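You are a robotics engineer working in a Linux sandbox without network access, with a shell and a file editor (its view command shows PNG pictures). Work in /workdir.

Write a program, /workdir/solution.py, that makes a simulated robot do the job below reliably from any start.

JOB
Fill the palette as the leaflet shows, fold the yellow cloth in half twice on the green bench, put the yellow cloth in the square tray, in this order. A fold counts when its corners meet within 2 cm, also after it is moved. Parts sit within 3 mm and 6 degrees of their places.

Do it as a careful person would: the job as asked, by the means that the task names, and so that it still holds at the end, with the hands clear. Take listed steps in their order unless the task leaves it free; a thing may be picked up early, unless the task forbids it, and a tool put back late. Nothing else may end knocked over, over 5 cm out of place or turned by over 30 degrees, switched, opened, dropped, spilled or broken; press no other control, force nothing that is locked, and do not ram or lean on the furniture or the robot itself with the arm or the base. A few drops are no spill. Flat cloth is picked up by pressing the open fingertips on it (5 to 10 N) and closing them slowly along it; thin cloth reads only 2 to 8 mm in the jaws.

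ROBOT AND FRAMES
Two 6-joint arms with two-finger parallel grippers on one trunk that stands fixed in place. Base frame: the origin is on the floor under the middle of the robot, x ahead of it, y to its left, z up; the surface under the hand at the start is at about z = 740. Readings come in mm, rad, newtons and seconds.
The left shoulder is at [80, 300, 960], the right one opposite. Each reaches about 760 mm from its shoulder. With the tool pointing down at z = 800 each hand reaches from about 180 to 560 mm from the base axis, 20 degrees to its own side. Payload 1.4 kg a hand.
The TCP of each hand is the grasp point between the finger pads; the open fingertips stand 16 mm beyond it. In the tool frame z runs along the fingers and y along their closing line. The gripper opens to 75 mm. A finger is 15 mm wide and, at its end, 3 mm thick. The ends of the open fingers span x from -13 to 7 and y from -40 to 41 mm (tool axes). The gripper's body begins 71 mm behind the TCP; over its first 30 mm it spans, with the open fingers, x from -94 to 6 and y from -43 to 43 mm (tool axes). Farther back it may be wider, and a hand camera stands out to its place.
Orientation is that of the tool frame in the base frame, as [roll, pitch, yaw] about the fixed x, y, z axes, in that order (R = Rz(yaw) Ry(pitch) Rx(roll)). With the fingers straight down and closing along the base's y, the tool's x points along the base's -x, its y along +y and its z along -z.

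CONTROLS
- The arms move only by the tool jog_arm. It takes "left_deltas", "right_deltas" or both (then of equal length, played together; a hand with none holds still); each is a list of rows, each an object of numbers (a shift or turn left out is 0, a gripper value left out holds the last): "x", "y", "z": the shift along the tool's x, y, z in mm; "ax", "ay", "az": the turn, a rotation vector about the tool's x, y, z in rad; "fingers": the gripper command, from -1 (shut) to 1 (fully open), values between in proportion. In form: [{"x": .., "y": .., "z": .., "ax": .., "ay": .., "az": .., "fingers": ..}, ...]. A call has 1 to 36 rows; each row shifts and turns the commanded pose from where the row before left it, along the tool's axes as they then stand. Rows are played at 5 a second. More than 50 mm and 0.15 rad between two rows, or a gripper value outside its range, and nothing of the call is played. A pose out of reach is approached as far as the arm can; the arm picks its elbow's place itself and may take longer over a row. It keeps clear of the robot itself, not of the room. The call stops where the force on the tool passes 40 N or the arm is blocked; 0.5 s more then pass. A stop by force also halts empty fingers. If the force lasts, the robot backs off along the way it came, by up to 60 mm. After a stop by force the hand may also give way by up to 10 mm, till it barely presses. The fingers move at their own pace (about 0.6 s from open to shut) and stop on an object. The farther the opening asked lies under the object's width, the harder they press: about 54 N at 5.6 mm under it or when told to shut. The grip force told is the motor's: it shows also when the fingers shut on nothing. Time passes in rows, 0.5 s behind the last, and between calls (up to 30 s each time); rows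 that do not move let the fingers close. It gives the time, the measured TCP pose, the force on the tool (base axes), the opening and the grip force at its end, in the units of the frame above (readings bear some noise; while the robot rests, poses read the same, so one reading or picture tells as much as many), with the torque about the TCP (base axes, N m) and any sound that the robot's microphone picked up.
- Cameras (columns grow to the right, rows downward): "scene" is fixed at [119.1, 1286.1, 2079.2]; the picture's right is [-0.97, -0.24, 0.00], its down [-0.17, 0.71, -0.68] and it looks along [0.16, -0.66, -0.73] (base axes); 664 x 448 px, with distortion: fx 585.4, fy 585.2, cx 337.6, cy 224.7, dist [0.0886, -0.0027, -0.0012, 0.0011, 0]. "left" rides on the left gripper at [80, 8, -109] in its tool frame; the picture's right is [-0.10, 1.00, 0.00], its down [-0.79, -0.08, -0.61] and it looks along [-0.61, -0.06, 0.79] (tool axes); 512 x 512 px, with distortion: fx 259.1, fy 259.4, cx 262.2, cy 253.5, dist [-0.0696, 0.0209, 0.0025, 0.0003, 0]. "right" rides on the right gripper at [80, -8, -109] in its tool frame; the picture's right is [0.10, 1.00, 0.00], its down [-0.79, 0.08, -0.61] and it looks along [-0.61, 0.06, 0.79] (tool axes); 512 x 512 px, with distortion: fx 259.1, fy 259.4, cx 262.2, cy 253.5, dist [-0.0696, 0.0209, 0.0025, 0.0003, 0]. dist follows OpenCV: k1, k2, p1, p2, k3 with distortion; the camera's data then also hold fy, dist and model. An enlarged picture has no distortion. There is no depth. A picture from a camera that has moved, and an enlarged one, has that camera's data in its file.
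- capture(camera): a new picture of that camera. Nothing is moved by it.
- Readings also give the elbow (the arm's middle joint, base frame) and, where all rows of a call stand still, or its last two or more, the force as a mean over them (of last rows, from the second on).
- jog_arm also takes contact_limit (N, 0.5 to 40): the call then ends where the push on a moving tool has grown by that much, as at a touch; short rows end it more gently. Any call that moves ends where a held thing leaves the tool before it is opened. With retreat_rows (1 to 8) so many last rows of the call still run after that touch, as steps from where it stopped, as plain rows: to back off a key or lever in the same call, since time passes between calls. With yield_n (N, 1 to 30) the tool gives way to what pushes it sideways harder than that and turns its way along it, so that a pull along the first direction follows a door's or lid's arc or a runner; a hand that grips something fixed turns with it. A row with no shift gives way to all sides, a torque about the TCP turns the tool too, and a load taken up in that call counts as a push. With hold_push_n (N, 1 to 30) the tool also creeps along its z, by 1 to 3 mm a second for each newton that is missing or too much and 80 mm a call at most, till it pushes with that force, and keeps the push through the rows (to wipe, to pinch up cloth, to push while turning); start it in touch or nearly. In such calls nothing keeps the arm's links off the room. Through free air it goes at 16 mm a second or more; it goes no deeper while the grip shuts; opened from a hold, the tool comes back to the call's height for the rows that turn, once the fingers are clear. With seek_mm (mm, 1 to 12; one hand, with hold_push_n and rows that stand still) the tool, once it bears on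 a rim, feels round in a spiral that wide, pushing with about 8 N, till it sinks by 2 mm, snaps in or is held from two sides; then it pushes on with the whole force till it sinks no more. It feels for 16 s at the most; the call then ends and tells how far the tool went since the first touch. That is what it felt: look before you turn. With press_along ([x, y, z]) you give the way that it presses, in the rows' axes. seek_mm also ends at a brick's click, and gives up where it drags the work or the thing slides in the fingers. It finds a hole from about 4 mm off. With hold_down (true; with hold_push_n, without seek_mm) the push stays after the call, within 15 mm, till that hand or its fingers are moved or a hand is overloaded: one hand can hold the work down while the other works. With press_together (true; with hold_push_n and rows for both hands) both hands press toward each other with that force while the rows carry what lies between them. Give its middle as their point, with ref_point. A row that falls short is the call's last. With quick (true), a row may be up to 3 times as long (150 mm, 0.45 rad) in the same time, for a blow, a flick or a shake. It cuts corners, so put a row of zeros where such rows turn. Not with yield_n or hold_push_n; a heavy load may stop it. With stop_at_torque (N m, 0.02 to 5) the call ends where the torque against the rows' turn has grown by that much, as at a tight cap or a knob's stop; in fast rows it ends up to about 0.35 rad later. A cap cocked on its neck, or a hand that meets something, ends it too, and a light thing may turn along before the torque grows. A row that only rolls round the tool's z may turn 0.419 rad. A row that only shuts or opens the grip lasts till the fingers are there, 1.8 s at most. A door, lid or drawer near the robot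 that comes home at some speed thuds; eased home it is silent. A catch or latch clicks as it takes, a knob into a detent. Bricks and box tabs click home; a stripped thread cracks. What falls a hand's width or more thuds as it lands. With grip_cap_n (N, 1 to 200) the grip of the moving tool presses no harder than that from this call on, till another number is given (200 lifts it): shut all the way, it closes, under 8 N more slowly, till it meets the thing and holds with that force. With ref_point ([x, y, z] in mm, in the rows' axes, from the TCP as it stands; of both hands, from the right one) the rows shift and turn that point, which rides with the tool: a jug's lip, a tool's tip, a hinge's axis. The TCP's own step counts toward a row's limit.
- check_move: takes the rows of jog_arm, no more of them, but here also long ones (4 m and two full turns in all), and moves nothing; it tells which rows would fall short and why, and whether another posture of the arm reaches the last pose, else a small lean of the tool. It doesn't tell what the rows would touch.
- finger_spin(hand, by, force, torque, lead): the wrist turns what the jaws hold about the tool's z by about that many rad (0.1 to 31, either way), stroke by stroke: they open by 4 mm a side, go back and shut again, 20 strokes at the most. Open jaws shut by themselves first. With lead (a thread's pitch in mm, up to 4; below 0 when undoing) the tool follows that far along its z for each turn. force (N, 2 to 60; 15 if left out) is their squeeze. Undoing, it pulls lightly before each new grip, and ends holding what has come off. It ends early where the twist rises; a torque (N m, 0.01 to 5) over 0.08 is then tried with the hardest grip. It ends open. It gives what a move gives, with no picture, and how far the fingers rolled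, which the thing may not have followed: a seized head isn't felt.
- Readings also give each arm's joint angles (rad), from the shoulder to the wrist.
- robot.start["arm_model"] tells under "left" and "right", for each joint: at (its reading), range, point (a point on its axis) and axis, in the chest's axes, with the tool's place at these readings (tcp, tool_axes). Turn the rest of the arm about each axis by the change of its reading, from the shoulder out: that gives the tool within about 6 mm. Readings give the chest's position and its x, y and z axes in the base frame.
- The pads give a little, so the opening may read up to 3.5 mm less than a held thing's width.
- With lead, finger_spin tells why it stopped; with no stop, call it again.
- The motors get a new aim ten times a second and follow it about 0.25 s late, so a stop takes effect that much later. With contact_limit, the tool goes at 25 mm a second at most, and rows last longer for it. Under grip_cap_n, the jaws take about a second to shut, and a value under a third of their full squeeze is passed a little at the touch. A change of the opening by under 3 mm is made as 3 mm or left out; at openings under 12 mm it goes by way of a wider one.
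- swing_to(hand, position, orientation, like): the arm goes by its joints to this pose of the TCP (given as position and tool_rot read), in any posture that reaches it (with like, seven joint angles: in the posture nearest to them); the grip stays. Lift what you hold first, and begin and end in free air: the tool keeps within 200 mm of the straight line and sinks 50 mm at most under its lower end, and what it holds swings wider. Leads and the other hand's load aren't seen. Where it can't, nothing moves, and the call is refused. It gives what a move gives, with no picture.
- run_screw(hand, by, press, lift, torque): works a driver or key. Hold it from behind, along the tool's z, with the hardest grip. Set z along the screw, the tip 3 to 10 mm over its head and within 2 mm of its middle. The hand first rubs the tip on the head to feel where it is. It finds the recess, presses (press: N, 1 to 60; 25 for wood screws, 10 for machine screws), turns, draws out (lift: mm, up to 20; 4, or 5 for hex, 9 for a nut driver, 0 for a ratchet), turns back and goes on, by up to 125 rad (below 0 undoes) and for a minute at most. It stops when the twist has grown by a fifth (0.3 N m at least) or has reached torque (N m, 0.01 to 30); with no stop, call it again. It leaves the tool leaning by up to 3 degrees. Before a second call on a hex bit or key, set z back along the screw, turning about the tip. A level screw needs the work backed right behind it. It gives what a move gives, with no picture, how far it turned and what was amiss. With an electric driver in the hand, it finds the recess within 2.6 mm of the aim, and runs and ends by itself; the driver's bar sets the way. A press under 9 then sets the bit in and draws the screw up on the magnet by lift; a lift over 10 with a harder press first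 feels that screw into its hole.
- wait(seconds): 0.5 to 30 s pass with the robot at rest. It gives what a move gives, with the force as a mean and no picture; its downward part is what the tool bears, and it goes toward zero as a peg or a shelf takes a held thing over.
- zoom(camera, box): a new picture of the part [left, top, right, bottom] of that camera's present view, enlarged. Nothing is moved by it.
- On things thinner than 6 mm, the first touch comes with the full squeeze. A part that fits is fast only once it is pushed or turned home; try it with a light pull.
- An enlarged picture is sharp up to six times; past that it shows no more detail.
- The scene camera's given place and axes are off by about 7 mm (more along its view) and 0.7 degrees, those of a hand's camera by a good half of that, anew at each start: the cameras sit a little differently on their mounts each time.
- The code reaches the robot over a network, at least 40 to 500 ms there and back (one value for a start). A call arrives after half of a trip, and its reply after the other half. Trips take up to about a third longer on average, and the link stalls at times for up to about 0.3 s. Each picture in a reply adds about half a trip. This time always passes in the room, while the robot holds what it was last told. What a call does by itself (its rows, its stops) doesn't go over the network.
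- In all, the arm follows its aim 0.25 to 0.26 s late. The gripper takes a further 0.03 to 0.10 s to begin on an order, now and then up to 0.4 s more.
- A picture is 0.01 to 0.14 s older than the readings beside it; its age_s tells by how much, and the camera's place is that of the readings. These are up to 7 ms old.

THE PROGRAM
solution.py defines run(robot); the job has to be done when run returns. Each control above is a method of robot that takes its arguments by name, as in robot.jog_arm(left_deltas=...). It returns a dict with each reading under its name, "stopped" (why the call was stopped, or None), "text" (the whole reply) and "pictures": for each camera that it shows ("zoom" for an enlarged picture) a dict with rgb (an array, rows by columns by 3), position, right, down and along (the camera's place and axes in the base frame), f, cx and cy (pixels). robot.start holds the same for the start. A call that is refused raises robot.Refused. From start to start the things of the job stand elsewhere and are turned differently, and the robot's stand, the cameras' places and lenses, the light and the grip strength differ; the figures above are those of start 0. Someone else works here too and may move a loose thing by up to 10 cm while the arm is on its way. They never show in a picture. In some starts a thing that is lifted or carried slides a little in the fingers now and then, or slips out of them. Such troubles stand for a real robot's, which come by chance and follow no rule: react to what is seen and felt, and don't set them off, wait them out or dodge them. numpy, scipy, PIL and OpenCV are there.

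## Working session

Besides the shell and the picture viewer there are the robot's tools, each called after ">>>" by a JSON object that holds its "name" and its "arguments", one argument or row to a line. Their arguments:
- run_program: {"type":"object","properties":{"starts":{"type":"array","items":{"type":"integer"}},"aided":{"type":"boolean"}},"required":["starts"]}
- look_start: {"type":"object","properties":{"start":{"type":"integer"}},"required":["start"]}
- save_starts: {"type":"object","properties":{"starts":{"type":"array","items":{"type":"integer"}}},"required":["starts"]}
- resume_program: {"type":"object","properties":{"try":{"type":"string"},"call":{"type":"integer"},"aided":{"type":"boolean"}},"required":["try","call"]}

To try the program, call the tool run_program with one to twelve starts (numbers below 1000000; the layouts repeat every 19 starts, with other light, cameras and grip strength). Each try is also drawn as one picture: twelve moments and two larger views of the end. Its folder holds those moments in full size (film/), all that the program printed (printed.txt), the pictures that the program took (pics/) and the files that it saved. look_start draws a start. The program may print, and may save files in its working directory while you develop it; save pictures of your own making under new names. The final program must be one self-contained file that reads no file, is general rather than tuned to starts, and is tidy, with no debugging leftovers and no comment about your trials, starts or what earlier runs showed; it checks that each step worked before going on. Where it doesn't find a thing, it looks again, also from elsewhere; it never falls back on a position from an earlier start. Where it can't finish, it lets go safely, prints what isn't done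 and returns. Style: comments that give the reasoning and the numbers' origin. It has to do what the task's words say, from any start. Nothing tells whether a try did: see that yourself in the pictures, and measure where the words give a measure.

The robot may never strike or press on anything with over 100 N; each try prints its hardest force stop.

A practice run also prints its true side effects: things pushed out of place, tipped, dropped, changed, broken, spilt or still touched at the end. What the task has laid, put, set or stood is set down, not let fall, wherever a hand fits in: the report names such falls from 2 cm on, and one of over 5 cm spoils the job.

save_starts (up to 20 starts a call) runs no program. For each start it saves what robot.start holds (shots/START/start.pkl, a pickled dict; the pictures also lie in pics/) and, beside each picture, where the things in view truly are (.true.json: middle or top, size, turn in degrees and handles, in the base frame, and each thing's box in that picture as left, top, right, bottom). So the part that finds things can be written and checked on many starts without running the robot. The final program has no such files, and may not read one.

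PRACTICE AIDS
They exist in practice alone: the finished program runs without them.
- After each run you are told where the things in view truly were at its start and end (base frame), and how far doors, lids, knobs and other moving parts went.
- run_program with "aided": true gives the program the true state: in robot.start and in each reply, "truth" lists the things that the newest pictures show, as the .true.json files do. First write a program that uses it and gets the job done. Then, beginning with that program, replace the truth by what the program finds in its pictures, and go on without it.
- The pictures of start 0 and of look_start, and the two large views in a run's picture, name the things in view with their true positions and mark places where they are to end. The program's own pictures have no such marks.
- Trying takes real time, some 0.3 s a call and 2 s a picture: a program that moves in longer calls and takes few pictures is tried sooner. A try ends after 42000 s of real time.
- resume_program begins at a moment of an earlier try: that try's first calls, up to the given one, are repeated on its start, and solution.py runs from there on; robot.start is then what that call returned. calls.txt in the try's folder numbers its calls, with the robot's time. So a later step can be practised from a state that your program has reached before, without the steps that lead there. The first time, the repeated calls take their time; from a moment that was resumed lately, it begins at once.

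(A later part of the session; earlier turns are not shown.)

View /workdir/v/a.png

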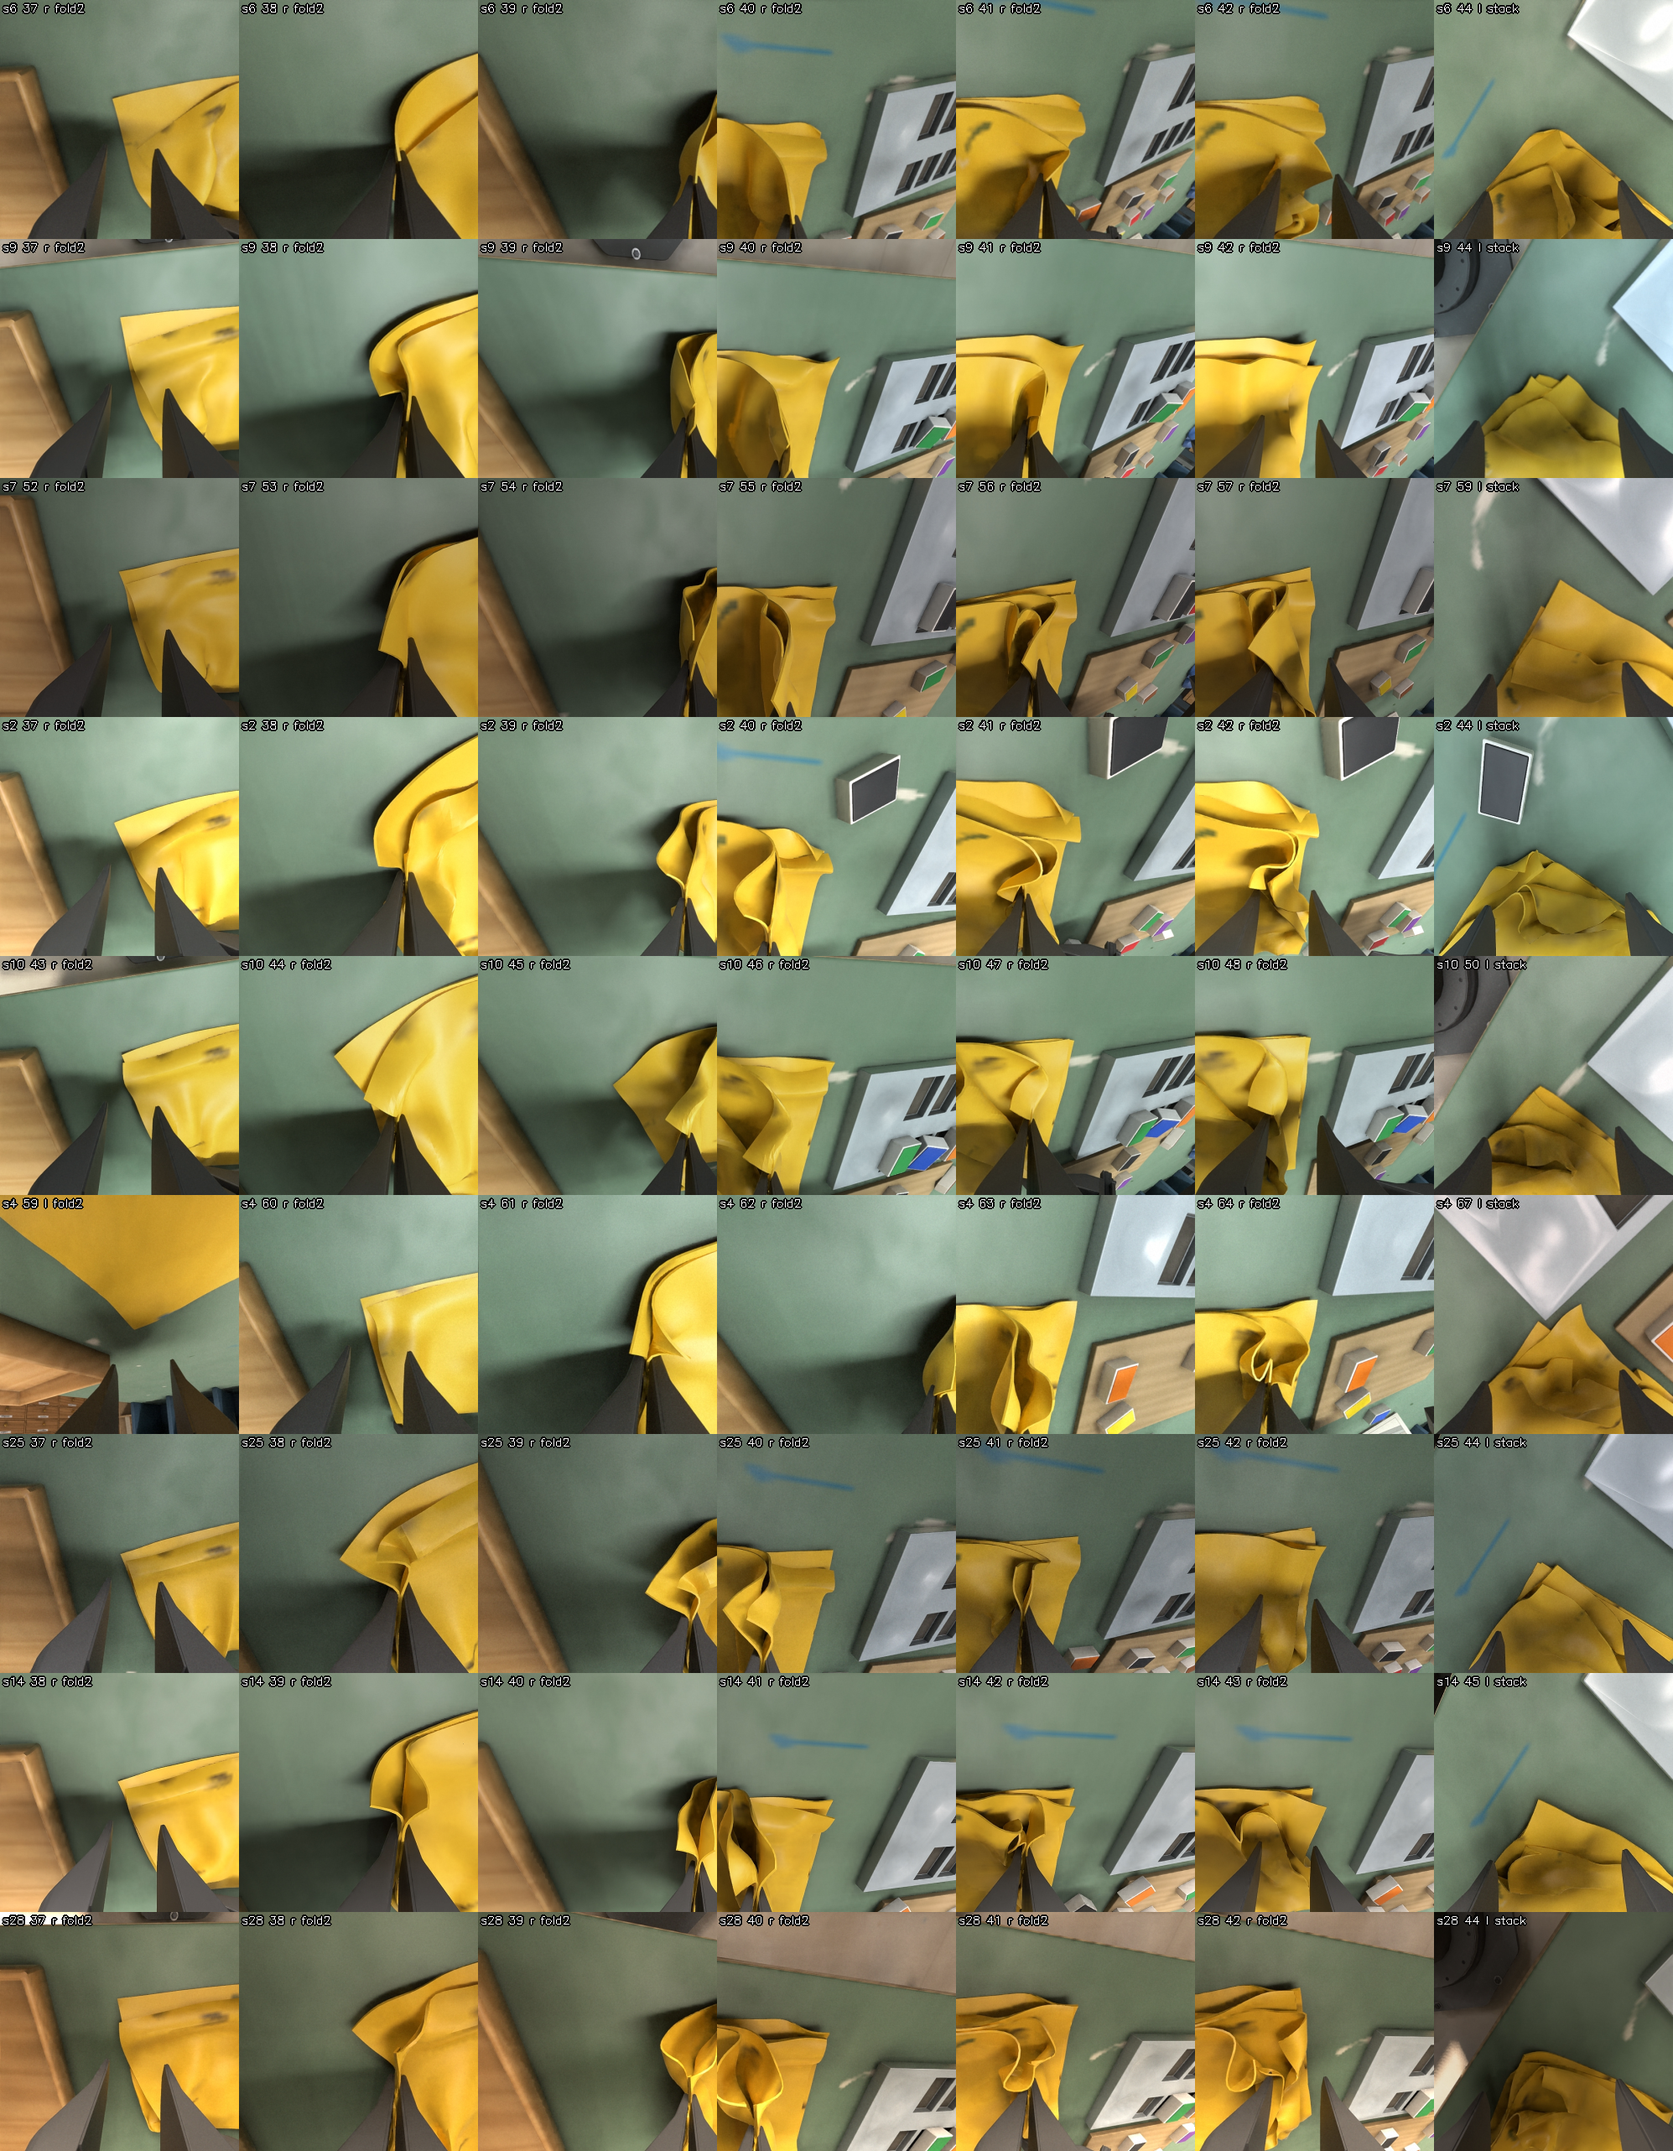

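```bash
cd /workdir; wc -l src/*.py; cat src/70_fold.py
```

```text
   357 src/10_base.py
   163 src/20_view.py
   246 src/30_calib.py
   268 src/35_bench.py
   225 src/40_pans.py
   319 src/45_fill.py
    49 src/50_tray.py
   188 src/60_clothsee.py
   538 src/70_fold.py
  2353 total


# ------------------------------------------------------------------ spreading and folding the cloth

PRESS = 7.0   # N, within the 5 to 10 that flat cloth needs
BEYOND = 6.0  # the outer finger stands on the bench this far beyond the cloth, and ploughs its rim into the jaws
ASIDE = 25.0  # an edge is held this far from its corner
FLAP = {"left": 33.0, "right": 27.0}  # so much cloth lies ahead of the jaws once it has unrolled from them
LAYER = 1.0   # the cloth's thickness under a finger
ONE_LAYER = 2.85  # a loop of one layer reads 1.6 to 2.8 mm in the jaws
PARTINGS = np.array([level(angle) for angle in np.pi / 2 + 0.15 * np.arange(-8, 9)])
# More lean toward the other hand, and lean away from the robot.
EASINGS = sorted(((lean, out) for lean in np.arange(-5, 8) / 10 for out in np.arange(10) / 10), key=lambda easing: abs(easing[0]) + easing[1])


def extents(arm, T):
    """How far a hand, its wrist and its shoulder reach toward the other arm's side, for each of the PARTINGS."""
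    wrist = apply(arm.read_of(T), -WRIST_TO_TCP)
    along = arm.side * np.vstack([apply(T, hand_points(42)), wrist, arm.base]) @ PARTINGS.T
    along[-2:] -= 75  # with a gap of 35 mm, the wrists stay 10 mm farther apart than the robot demands
    return -along.min(0)


class Hold:
    """Where the fingertips are to stand at an end of the cloth, and along which heading the jaws close there."""

    def __init__(self, end, turn):
        """At a flat corner they plough the edge that leaves its diagonal at `turn`; anything else they take from both sides."""
        self.end = end
        self.lean = self.floor = None  # the hand's lean, and the fingertips' height as read on the bench
        if end.flat:
            self.opening, self.aside, self.across, self.along = 36.0, ASIDE, heading(end.inward) - turn, level(heading(end.inward) + turn)
        else:
            self.opening, self.aside, self.across, self.along = 44.0, 13.0, heading(end.inward) + np.pi / 2, end.inward
        self.tips = end.point + self.along * self.aside + level(self.across) * (self.opening / 2 - BEYOND) * end.flat

    def moved_by(self, view):
        """How far from its place a picture from close by shows the end; None if it isn't there."""
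        end = self.end
        last = outermost(view, end.point + UP * end.height, -end.inward, 32)
        if last is not None and not end.flat:
            places = yellow_near(view, last, 36) - last
            aside = places[places @ end.inward < 17] @ level(self.across)
            last = last + level(self.across) * (aside.min() + aside.max()) / 2
            self.opening = np.clip(np.ptp(aside) + 14, 34, 56)
        return None if last is None else at_height(last - end.point, 0)


class TopHold(Hold):
    """A hold on the top layer alone, well behind a near corner of the doubled cloth."""

    def __init__(self, corner, along, onward):
        self.end, self.along, self.across = End(corner, onward, 0), along, heading(onward)
        self.opening, self.tips = 36.0, corner + along * 30 + onward * 50

    def moved_by(self, view):
        return np.zeros(3)


class Folder:
    """Spreads the cloth between palette and tray, folds it twice and lays it in the tray."""

    def __init__(self, rig, palette):
        self.rig, self.palette = rig, palette
        self.bench = self.tray = self.tray_home = self.cloth = None
        self.place = None  # the middle of the spread cloth
        self.hem = None    # the x of the folded cloth's near edge
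        self.line = None   # the y midway between the hands that hold it
        self.holds = {}
        self.used = []     # places where the jaws have just let go of the cloth

    # ---- making room

    def make_room(self):
        """Chooses where the cloth is to lie, and slides the tray to the right of that place."""
        for _ in range(3):
            bench = self.bench = survey(self.rig, self.palette)
            self.tray = find_tray(bench.views)
            self.tray_home = self.tray if self.tray_home is None else self.tray_home
            points = bench.grid.points(BENCH)
            self.hem = max(bench.near + 35, 285)  # nearer than that, a hand's camera meets the robot
            x, y = points[..., 0], points[..., 1]
            off_tray = np.abs(apply(inverse(self.tray), points)[..., :2]).max(2) > TRAY_HALF + 25
            board = ndimage.binary_opening(bench.wood & off_tray & (bench.to_cloth > 12), iterations=4)
            left_end = y[(bench.palette | board) & (x > 240) & (x < self.hem + SIDE) & (y > 0)].min(initial=400)
            # The tray's middle stays 50 mm from the bench's end, which pictures show up to 15 mm too far out.
            last, apart = bench.right_end + 65, TRAY_HALF + 75 + SIDE / 2
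            middle = min(left_end - SIDE / 2 - 10, np.clip(last + apart, 30, 50))
            # Where the leaflet stands close, the open cloth has to lie nearer than the folded one.
            far = bench.far[abs(y[:, 0] - middle) < SIDE / 2].min()
            self.place = np.array([np.clip(far - SIDE - 10, max(bench.near + 35, 245), self.hem) + SIDE / 2, middle, BENCH])
            goal = pose([self.hem + 86, max(last, min(middle - apart, self.tray[1, 3])), TRAY_FLOOR])
            note('room', self.place, 'tray', self.tray[:3, 3], round(heading(self.tray[:3, 0]), 2), 'goal', goal[:3, 3], 'true', TRUTH['square tray']['centre'], 'end', round(bench.right_end))  #dev
            if norm(goal[:3, 3] - self.tray[:3, 3]) < 20 and abs(heading(self.tray[:3, 0])) < 0.12:
                return
            slide_tray(self.rig, bench, self.tray, goal)
        raise Disturbed("the tray doesn't make way")

    # ---- taking hold

    def ways_to(self, arm, hold):
        """The poses, each with its cost, in which the fingers come down on a hold beside the palette and the tray."""
        ways = []
        for turn in (0, 0.2, -0.2) if hold.end.flat else (0, 0.3, -0.3, 0.6, -0.6, 0.9, -0.9):
            for cost, T in stances(self.bench, arm, hold.tips, hold.across + turn):
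                fingers = apply(T, finger_points(hold.opening))
                on_palette = within(*apply(inverse(self.palette), fingers).T[:2], np.add(PALETTE_HALF, 3))
                on_wall = abs(np.abs(apply(inverse(self.tray), fingers)[:, :2]).max(1) - TRAY_HALF + 3) < 8
                if not (on_palette | on_wall).any():
                    ways.append((cost + 0.9 * abs(turn), T))
        return ways

    def grips_for(self, holds):
        """The cheapest stances ({arm: pose}) for holds ({arm: Hold}) that leave a gap between the hands, or None."""
        arms, costs, poses = self.rig.arms, [], []
        tips = [holds[arm].tips if arm in holds else tips_of(arm.pose) for arm in arms]
        for arm in arms:
            # Each hand has to face the other one, or the edge between them twists.
            line = unit(tips[1] - tips[0]) * arm.side
            ways = [(cost, T) for cost, T in self.ways_to(arm, holds[arm]) if level(yaw_of(T)) @ line > -0.2] if arm in holds else [(0, arm.pose)]
            costs.append([cost for cost, _ in ways])
            poses.append([T for _, T in ways])
        if not all(poses):
            return None
        reach = [np.array([extents(arm, T) for T in each]) for arm, each in zip(arms, poses)]
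        cost = np.add.outer(*costs)
        cost[(reach[0][:, None] + reach[1][None]).min(2) > -35] = np.inf
        best = np.unravel_index(cost.argmin(), cost.shape)
        return {arm: each[index] for arm, each, index in zip(arms, poses, best) if arm in holds} if cost[best] < np.inf else None

    def pairs(self):
        """Pairs of ends, the likeliest neighbouring corners first: (holds, 1 if the cloth lies on the robot's side of them, else -1)."""
        cloth, pairs = self.cloth, []
        ends = cloth.ends()
        for left, right in ((a, b) for a in ends for b in ends if a.point[1] > b.point[1] + 60):
            line = right.point - left.point
            beyond = np.mean((cloth.points - left.point) @ np.cross(UP, line) > 0)
            # Neighbours are at most a side apart, and have most of the cloth on one side of their line.
            cost = 3.5 * max(0, min(beyond, 1 - beyond) - 0.2) + 4 * (norm(line) > SIDE + 25) - norm(line) / 180
            cost += 1.2 * max(0, abs(heading(line) + np.pi / 2) - 0.4)
            # A pleat or twist that was held only falls out when the cloth hangs from its other ends.
            cost += sum(0.9 * any(norm(end.point - point) < 70 for point in self.used) - end.merit for end in (left, right))
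            way = 1 if beyond < 0.5 else -1
            # Laid down away from the robot, the cloth turns its untouched corners to the hands.
            pairs.append((cost - 0.25 * way, {self.rig.left: Hold(left, way * np.pi / 4), self.rig.right: Hold(right, -way * np.pi / 4)}, way))
        return [pair[1:] for pair in sorted(pairs, key=lambda pair: pair[0])]

    def catch(self, arm, T, hold):
        """Pinches an end of the cloth, after a close look at it, till the jaws hold it."""
        rig = self.rig
        for _ in range(3):
            rig.move(arm, above(arm, BENCH + 40, T), opening=hold.opening)
            moved = hold.moved_by(rig.look(arm, hold.end.point, 140))
            note('  sight', arm.name, hold.end.flat, hold.end.point, moved, 'true', min(own() - hold.end.point, key=norm), 'log', len(LOG) - 1)  #dev
            if moved is None:
                self.used.append(hold.end.point)
                raise Disturbed("the cloth isn't where it was")
            hold.tips, hold.end.point = hold.tips + moved, hold.end.point + moved
            T = (self.grips_for({arm: hold}) or {arm: eased(arm, shifted(T, moved))})[arm]
            if norm(rot_vector(T[:3, :3].T @ arm.pose[:3, :3])) > 0.2:
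                rig.move(arm, above(arm, BENCH + 40, T))
            pinch(rig, arm, T, hold.opening, PRESS)
            slid, w0 = tips_of(arm.pose) - tips_of(T), arm.width  #dev
            hold.floor, hold.aside = tips_of(arm.pose)[2], (tips_of(arm.pose) - hold.end.point) @ hold.along
            rig.play({arm: [above(arm, BENCH + 22, arm.pose)]}, step=10)
            note('  pinch', arm.name, 'slid', slid, 'w', w0, arm.width, 'lean', round(np.arccos(-T[2, 2]), 2), 'yaw', round(yaw_of(T) / DEG), 'held', min(apply(inverse(arm.pose), own()), key=norm))  #dev
            if arm.width > 1.2:
                hold.lean = np.arcsin(T[:3, 2] @ level(yaw_of(T)))
                self.holds[arm] = hold
                return
            rig.fingers([arm], 30, 2)
            rig.move(arm, above(arm, BENCH + 40, arm.pose), step=15)
            hold.tips, hold.opening = hold.tips + (level(hold.across) if hold.end.flat else hold.end.inward) * 3, hold.opening + 6
        raise Disturbed("the jaws don't catch the cloth")

    def take(self, holds):
        """Brings the hands in from their own sides and takes the holds, the doubtful one first; tells whether they get at them."""
        grips = self.grips_for(holds)
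        if grips is None:
            return False
        note('TAKE', [(a.name, bool(h.end.flat), round(float(h.end.merit), 1), int(norm(own() - h.end.point).argmin()), round(norm(own() - h.end.point).min())) for a, h in holds.items()])  #dev
        wide = {arm: arm.within_reach(shifted(T, [0, arm.side * 50, 110])) for arm, T in grips.items()}
        self.rig.move_both({arm: [above(arm), wide[arm], above(arm, BENCH + 70, T)] for arm, T in grips.items()}, opening=40)
        for arm in sorted(grips, key=lambda arm: holds[arm].end.flat):
            self.catch(arm, grips[arm], holds[arm])
        return True

    def let_go(self, arms, opening=30):
        self.rig.fingers(arms, opening, 2)
        self.rig.move_both({arm: [above(arm, tips_of(arm.pose)[2] + 45, arm.pose)] for arm in arms}, step=20)

    def put_down(self):
        """After a mishap: lowers what the hands still hold onto the middle of the bench, and lets go of it."""
        rig = self.rig
        holding = [arm for arm in rig.arms if arm.opening == 0 and arm.width > 0.3 and tips_of(arm.pose)[2] > BENCH + 60]
        if holding:
            half = np.clip(self.span() / 2, 120, 135) if len(holding) == 2 else 0
            if len(holding) == 1:
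                rig.fingers([rig.other(holding[0])], 30, 2)
                step_aside(rig, rig.other(holding[0]), 150)
            rig.play({arm: [arm.within_reach(leaning(arm, self.place + [x, arm.side * half, up], -arm.side * (np.pi / 2 if half else 0), 0.03))
                            for x, up in ((-100, 240), (60, 25))] for arm in holding}, step=30)
        rig.fingers(rig.arms, 30, 2)
        for arm in sorted(rig.arms, key=lambda arm: -tips_of(arm.pose)[2]):
            step_aside(rig, arm, 50)

    def span(self):
        return norm(tips_of(self.rig.left.pose) - tips_of(self.rig.right.pose))

    def offset(self):
        """How far the middle of the held edge lies to the left of the point midway between the hands."""
        return sum(arm.side * hold.aside for arm, hold in self.holds.items()) / 2

    def holding(self, arm, tips, along=0.0):
        """A hand's pose with the cloth between it and the other one; the held edge is square to the heading `along`."""
        for more, out in EASINGS:
            T = on_tips(tips, rot_y(-out) @ hand_down(along - arm.side * np.pi / 2, max(self.holds[arm].lean, 0.1) + more))
            if self.bench.allows(arm, T, BENCH + 38, 0.05, 0) and extents(arm, T)[len(PARTINGS) // 2] + arm.side * self.line < -17:
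                return T
        raise Disturbed("the cloth's place is out of reach")

    def carry(self, half, *stations, step=25, **options):
        """Both hands go through stations (x, height over the bench), `half` to each side of the line."""
        self.rig.move_both({arm: [self.holding(arm, np.array([x, self.line + arm.side * half, BENCH + up])) for x, up in stations]
                            for arm in self.rig.arms}, step=step, loaded=True, **options)
        if min(arm.width for arm in self.rig.arms) < 0.3:
            raise Disturbed("the cloth slipped out of a hand")

    def hang(self, x):
        """Lifts the cloth clear of the bench and draws its held edge out; gives half the distance between the hands."""
        rig, holds = self.rig, self.holds.values()
        self.line = self.place[1] - self.offset()
        # Between two flat corners the edge's length is known, and it needn't be pulled taut.
        most = SIDE / 2 + (3 - np.mean([hold.aside for hold in holds])) * all(hold.end.flat for hold in holds)
        half = np.clip(self.span() / 2 - 8, 80, most)
        middle = np.mean([tips_of(arm.pose) for arm in rig.arms], axis=0)
        rig.move_both({arm: [above(arm, BENCH + 70, arm.pose)] for arm in rig.arms}, step=25)
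< truncated lines 249-315 >
...higher and grips thicker.
        for arm in sorted(corners, key=lambda arm: corners[arm].height + 2 * corners[arm].doubt):
            rig.move(rig.other(arm), above(rig.other(arm)), parked(rig.other(arm)))
            if self.take({arm: hold(arm, corners[arm].inward)}):
                if arm.width < ONE_LAYER:
                    self.peel(arm, norm(line))
                    return True
                self.let_go([arm])
        return False

    def spread(self):
        """Hangs the cloth up by two ends. If they are clean corners it is folded, else laid out; tells whether it was folded."""
        way = -1
        if not self.take_near_edge():
            way = next((way for holds, way in self.pairs()[:8] if self.take(holds)), None)
            if way is None:
                raise Disturbed("the hands can't get at the cloth")
        clean = way < 0 and all(hold.end.flat and arm.width < ONE_LAYER for arm, hold in self.holds.items())
        half = self.hang(self.hem if clean else self.place[0] - 100 * way)
        # An edge that falls short of its length has a pleat in one of the grips.
        if clean and half + np.mean([hold.aside for hold in self.holds.values()]) > SIDE / 2 - 10 and self.fold_once(half):
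            return True
        self.lay_out(half, way)
        return False

    # ---- the first fold

    def sight_hem(self, guesses, reach):
        """Where the hem's corners would lie if they were flat, from their two edges; None if one isn't there."""
        corners, inward = {}, unit(np.subtract(*guesses.values()))
        onward = np.cross(inward, UP)
        for arm, guess in guesses.items():
            view, outward = self.rig.look(arm, guess + onward * 30, 240), inward * arm.side
            tip = outermost(view, guess, unit(outward - onward), reach)
            if tip is None:
                return None
            edges = [outermost(view, tip + along * 40, out, 35, 6) for along, out in ((-outward, -onward), (onward, outward))]
            note('   sight', arm.name, 'tip', tip, 'edges', edges, 'true', min(own(), key=lambda p: norm(p - tip) + p[2]), 'log', len(LOG) - 1)  #dev
            hem, side = (tip if edge is None else edge for edge in edges)
            corners[arm] = at_height(hem + outward * ((side - hem) @ outward), BENCH)
        return corners

    def over_hem(self, corners, half, *stations, step=20):
        """Both hands take their corners through stations (how far these are short of the hem's corners, height over the bench)."""
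        left, right = self.rig.arms
        along = heading(corners[left] - corners[right]) - np.pi / 2
        middle = (corners[left] + corners[right]) / 2
        paths = {arm: [self.holding(arm, at_height(middle, hold.floor) + rot_z(along) @ [short + FLAP[arm.name], arm.side * half - self.offset(), up], along)
                       for short, up in stations] for arm, hold in self.holds.items()}
        self.rig.move_both(paths, step=step)
        return {arm: path[-1] for arm, path in paths.items()}

    def lay_hem(self, half):
        """Lays the lower half of the hanging cloth away from the robot, and comes back over it; gives the hem's corners or None."""
        arms, hem = self.rig.arms, self.hem
        self.swing(half, hem, 1, (160, 155))
        self.carry(half, (hem + 215, 100), (hem + 185, 112), (hem + 148, 110), step=24)
        report('  back')  #dev
        corners = self.sight_hem({arm: np.array([hem + 5, self.place[1] + arm.side * SIDE / 2, BENCH]) for arm in arms}, 60)
        if corners is None:
            return None
        line = corners[arms[0]] - corners[arms[1]]
        if abs(norm(line) - SIDE) > 18 or abs(line[0]) > 55:
            note('  bad hem', line)  #dev
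            return None
        # Cloth doesn't slide on cloth, so the fold has to roll to its place while the upper half is still in the air.
        self.over_hem(corners, half, (60, 98), (40, 74))
        report('  near')  #dev
        return self.sight_hem(corners, 36) or corners

    def let_unroll(self, poses, way):
        """Lets go of borders with the fingers pointing ahead, so that their loops open before their rims touch down."""
        rig = self.rig
        poses = {arm: pitched(T, -way, 0.6) for arm, T in poses.items()}
        rig.move_both({arm: [T] for arm, T in poses.items()}, step=12)
        rig.settle(poses, 2, 2)
        report('  over'); note('   tips', [tips_of(arm.pose) for arm in rig.arms], 'floor', [round(self.holds[a].floor) for a in rig.arms])  #dev
        # The hind finger stands while the jaws open.
        poses = {arm: shifted(T, T[:3, 1] * np.sign(T[:3, 1] @ way) * 18) for arm, T in poses.items()}
        rig.move_both({arm: [T] for arm, T in poses.items()}, step=18, opening=40)
        rig.move_both({arm: [shifted(T, -T[:3, 2] * 30), above(arm, BENCH + 65, shifted(T, -T[:3, 2] * 30))] for arm, T in poses.items()}, step=15)

    def fold_once(self, half):
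        """Lays the lower half of the hanging cloth on the bench and the upper half onto it; tells whether it could."""
        rig = self.rig
        TAG[0] = 'fold1'  #dev
        for _ in range(2):
            corners = self.lay_hem(half)
            if corners:
                break
            self.carry(half, (self.hem + 140, 200), (self.hem + 20, SIDE + 20), step=35)
            rig.wait(1.0)
        else:
            return False
        self.let_unroll(self.over_hem(corners, half, (20, 44), (9, 25), (0, 8), step=14), np.cross(UP, unit(corners[rig.left] - corners[rig.right])))
        report('DROPPED')  #dev
        self.corners = corners
        return True

    def unfold(self):
        """Takes the doubled cloth up by its top layer, and lays it out with the other edge toward the robot."""
        frame = self.cloth.frame()
        way = unit(frame[3] - frame[0])
        if not self.take({arm: TopHold(corner, -way * arm.side, np.cross(way, UP)) for arm, corner in zip(self.rig.arms, (frame[3], frame[0]))}):
            raise Disturbed("the hands can't get at the cloth")
        self.lay_out(self.hang(self.place[0] - 100), 1)

    # ---- the second fold, and the tray

    def sideways(self, arm, tips, way, pitch=0.0, lean=0.0):
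        """A hand's pose with the jaws closing along `way`, and pitched toward it; more, or leant outward, where the reach needs it."""
        for more, out in EASINGS:
            T = pitched(on_tips(tips, hand_down(heading(way) - np.pi / 2, lean + out)), way, pitch + arm.side * more)
            if more >= 0 and self.bench.allows(arm, T, BENCH + 27, 0.05, 24):
                return T
        raise Disturbed("a point is out of reach")

    def ploughing(self, arm, rim, way, opening, least_turn):
        """The level stance from which a hand ploughs a rim, leant and turned outward as far as the whole stroke needs."""
        for lean, turn in sorted(((lean, turn) for lean in np.arange(18) / 20 for turn in np.arange(least_turn, 6) * -0.15), key=lambda each: each[0] - 0.5 * each[1]):
            closing = level(heading(way) + turn)
            T = on_tips(rim + closing * (opening / 2 - BEYOND + 4 * turn), hand_down(heading(closing) - np.pi / 2, lean))
            stroke = [pitched(shifted(T, closing * go + UP * up), -closing, tilt) for go, up, tilt in ((-3, -10, 0.1), (-3, 18, 0.1), (opening / 3, 0, 0.2))]
            if all(self.bench.allows(arm, each, BENCH + 10, 0.04, opening) for each in stroke):
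                return T
        raise Disturbed("the cloth's rim is out of reach")

    def plough(self, arm, corner, along, way, opening, layers, least, turn=0):
        """Takes all layers at the cloth's right edge, `along` it from a corner, till the jaws read `least`; `way` points into the cloth.

        Gives the corner's place, as it lay before, from the fingertips.
        """
        rig = self.rig
        for _ in range(3):
            rig.move(arm, above(arm, BENCH + 45, self.ploughing(arm, corner + along, way, opening, turn)), opening=opening)
            view = rig.look(arm, corner + along, 200)
            if norm(along) > 0:
                corner = outermost(view, corner, -unit(way + unit(along)), 45)
            rim = None if corner is None else outermost(view, corner + along, -way, 40, 8)
            if rim is None:
                raise Disturbed("the cloth isn't where it was")
            corner = at_height(corner, BENCH)
            rim = corner + along + way * ((rim - corner - along) @ way)
            note('  rim', arm.name, 'corner', corner, 'rim', rim, 'log', len(LOG) - 1); before = own()  #dev
            T = self.ploughing(arm, rim, way, opening, turn)
            DEV_SHOVE(rig, arm, T, opening, LAYER * layers)
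            note('  PLOUGH', arm.name, opening, 'w', arm.width, 'slid', tips_of(arm.pose) - tips_of(T), 'lean', round(np.arccos(-T[2, 2]), 2), round(yaw_of(T), 2), (own() - before)[IDX].astype(int).tolist(), 'held', DEV_HELD(arm))  #dev
            if arm.width > least:
                return at_height(corner - tips_of(arm.pose), 0)
            self.let_go([arm])
            opening += 4
        raise Disturbed("the jaws don't catch the cloth")

    def fold_again(self):
        """Turns the right half of the doubled cloth over onto the left half, like a page.

        Only an upright hand ploughs up both layers, so the right one takes the corners. The left one,
        which has to lean to get there, takes the first fold's end, where the layers are one.
        """
        rig, frame = self.rig, self.cloth.frame()
        left, right = rig.arms
        way = unit(frame[2] + frame[3] - frame[0] - frame[1])
        far = np.cross(way, UP)
        rig.move_both({right: [above(right), self.sideways(right, frame[0] - way * 150 + far * 20 + UP * 110, way, -0.5)],
                       left: [above(left), self.sideways(left, frame[1] + way * 110 + UP * 110, way)]}, opening=40)
        for _ in range(3):
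            rig.move(left, above(left, BENCH + 50), self.sideways(left, frame[1] - far * DEV_ALONG_L + UP * 90, way))
            self.plough(left, frame[1], -far * DEV_ALONG_L, way, DEV_BITE_L, 2, 1.2)
            starts = {left: at_height(tips_of(left.pose), BENCH) + way * 8}
            # Pitched to the left, this hand makes room for the other one.
            rig.play({left: [self.sideways(left, starts[left] + UP * 14, way, pitch, lean) for pitch, lean in ((0.45, 0.25), (0.9, 0.0))]}, step=15)
            if left.width > 1:
                break
            self.let_go([left])
        else:
            raise Disturbed("the jaws don't keep the cloth")
        report('  pitched')  #dev
        corner = self.plough(right, frame[0], far * DEV_ALONG, way, DEV_BITE, 2, DEV_LEAST, 1)
        starts[right] = at_height(tips_of(right.pose), BENCH)
        apart = {arm: (start - starts[right]) @ far for arm, start in starts.items()}
        flaps = {right: DEV_FLAP2 - corner @ way, left: DEV_BITE_L - 4}
        rig.look(right, starts[right] + corner * 0.5, 110)  #dev
        # How each hand is pitched and leant, at the start and at the end.
        turns = {right: np.array([(-0.3, 0.05), (DEV_PITCH, 0.1)]), left: np.array([(0.9, 0.0), (0.8, 0.0)])}
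        lower = frame[3]

        def over(short, up):
            """The hands' poses `short` of where the cloth in their jaws would end on the lower corners."""
            share = 1 - short / (SIDE - 64)
            ends = {arm: at_height(lower, BENCH) - way * flaps[arm] + far * (apart[arm] - corner @ far) for arm in starts}
            return {arm: self.sideways(arm, start + share * (ends[arm] - start) + UP * up, way,
                                       *turns[arm][0] + share * (turns[arm][1] - turns[arm][0])) for arm, start in starts.items()}

        def go(*stations, step=22):
            rig.move_both({arm: [over(*station)[arm] for station in stations] for arm in rig.arms}, step=step)
            if min(left.width, right.width) < 1:
                raise Disturbed("the cloth slipped out of a hand")

        go((238, 28), (215, 62), step=15)
        report('  up'); note('   held', DEV_HELD(right)); rig.look(right, starts[right] + corner, 200)  #dev
        # The fold rolls only one way, so the page stays some 12 mm slack till the lower corners have been seen.
        go((170, 95), (120, 105), (75, 100), (48, 80), (36, 60))
        seen = outermost(rig.look(right, lower, 200), lower + UP * 3, unit(way - far), 50)
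        report('  close'); note('   lower', lower, 'seen', seen, 'log', len(LOG) - 1, 'corner', corner, 'held', DEV_HELD(right))  #dev
        lower = lower if seen is None else seen + far * 3 - way * 2
        go((10, 38), (0, DEV_H2), step=12)
        rig.settle(over(0, DEV_H2), 2.5, 1)
        report('  over'); note('   tips', [tips_of(arm.pose) for arm in rig.arms], 'pitch %.2f' % (right.pose[:3, 2] @ way)); rig.look(right, lower, 180)  #dev
        # The left hand draws back along its fingers, which unrolls the loop that it held.
        rig.fingers([left], 24, 2)
        rig.move(left, shifted(left.pose, UP * 10 - left.pose[:3, 2] * 45), shifted(left.pose, UP * 70 + way * 85), step=14)
        report('  left off')  #dev
        T = right.within_reach(shifted(right.pose, right.pose[:3, 1] * 18))
        rig.move(right, T, step=9, opening=40)
        report('  open'); rig.look(right, lower, 180)  #dev
        rig.move(right, *[arm_T for arm_T in (right.within_reach(shifted(T, way * DEV_STROKE + UP * 3)), above(right, BENCH + 70, shifted(T, way * DEV_STROKE)))], step=12)
        report('  free')  #dev
        rig.move_both({arm: [above(arm, BENCH + 100, shifted(arm.pose, way * arm.side * 30))] for arm in starts})
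        return lower

    def put_in_tray(self):
        """Takes the folded cloth by its last fold, where no corner is, and draws it over the tray's wall."""
        rig, arm, frame = self.rig, self.rig.right, self.cloth.frame()
        way, across = unit(frame[2] + frame[3] - frame[0] - frame[1]), self.tray[:3, 1]
        rig.move_both({rig.left: [above(rig.left), parked(rig.left)], arm: [above(arm), self.sideways(arm, (frame[0] + frame[1]) / 2 + UP * 110, way)]})
        self.plough(arm, (frame[0] + frame[1]) / 2, np.zeros(3), way, DEV_BITE_T, 4, 4.4)
        start = at_height(tips_of(arm.pose), BENCH)
        rig.move(arm, self.sideways(arm, start - way * 10 + UP * (DEV_OVER - 18), way), step=15)
        report('  lifted'); scene_at(rig, start, 380)  #dev
        stations = [(TRAY_HALF + 40, DEV_OVER), (TRAY_HALF - 20, DEV_OVER + 3), (-35, DEV_OVER - 8), (-58, 15)]
        rig.move(arm, *[self.sideways(arm, self.tray[:3, 3] + across * along + UP * up, across) for along, up in stations[:2]], step=22)
        report('  wall')  #dev
        rig.move(arm, *[self.sideways(arm, self.tray[:3, 3] + across * along + UP * up, across) for along, up in stations[2:]], step=16)
        report('  laid'); note('   tips', tips_of(arm.pose), 'tray', self.tray[:3, 3], TRUTH['square tray']['centre'], 'w', arm.width)  #dev
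        self.let_go([arm], 26)
```

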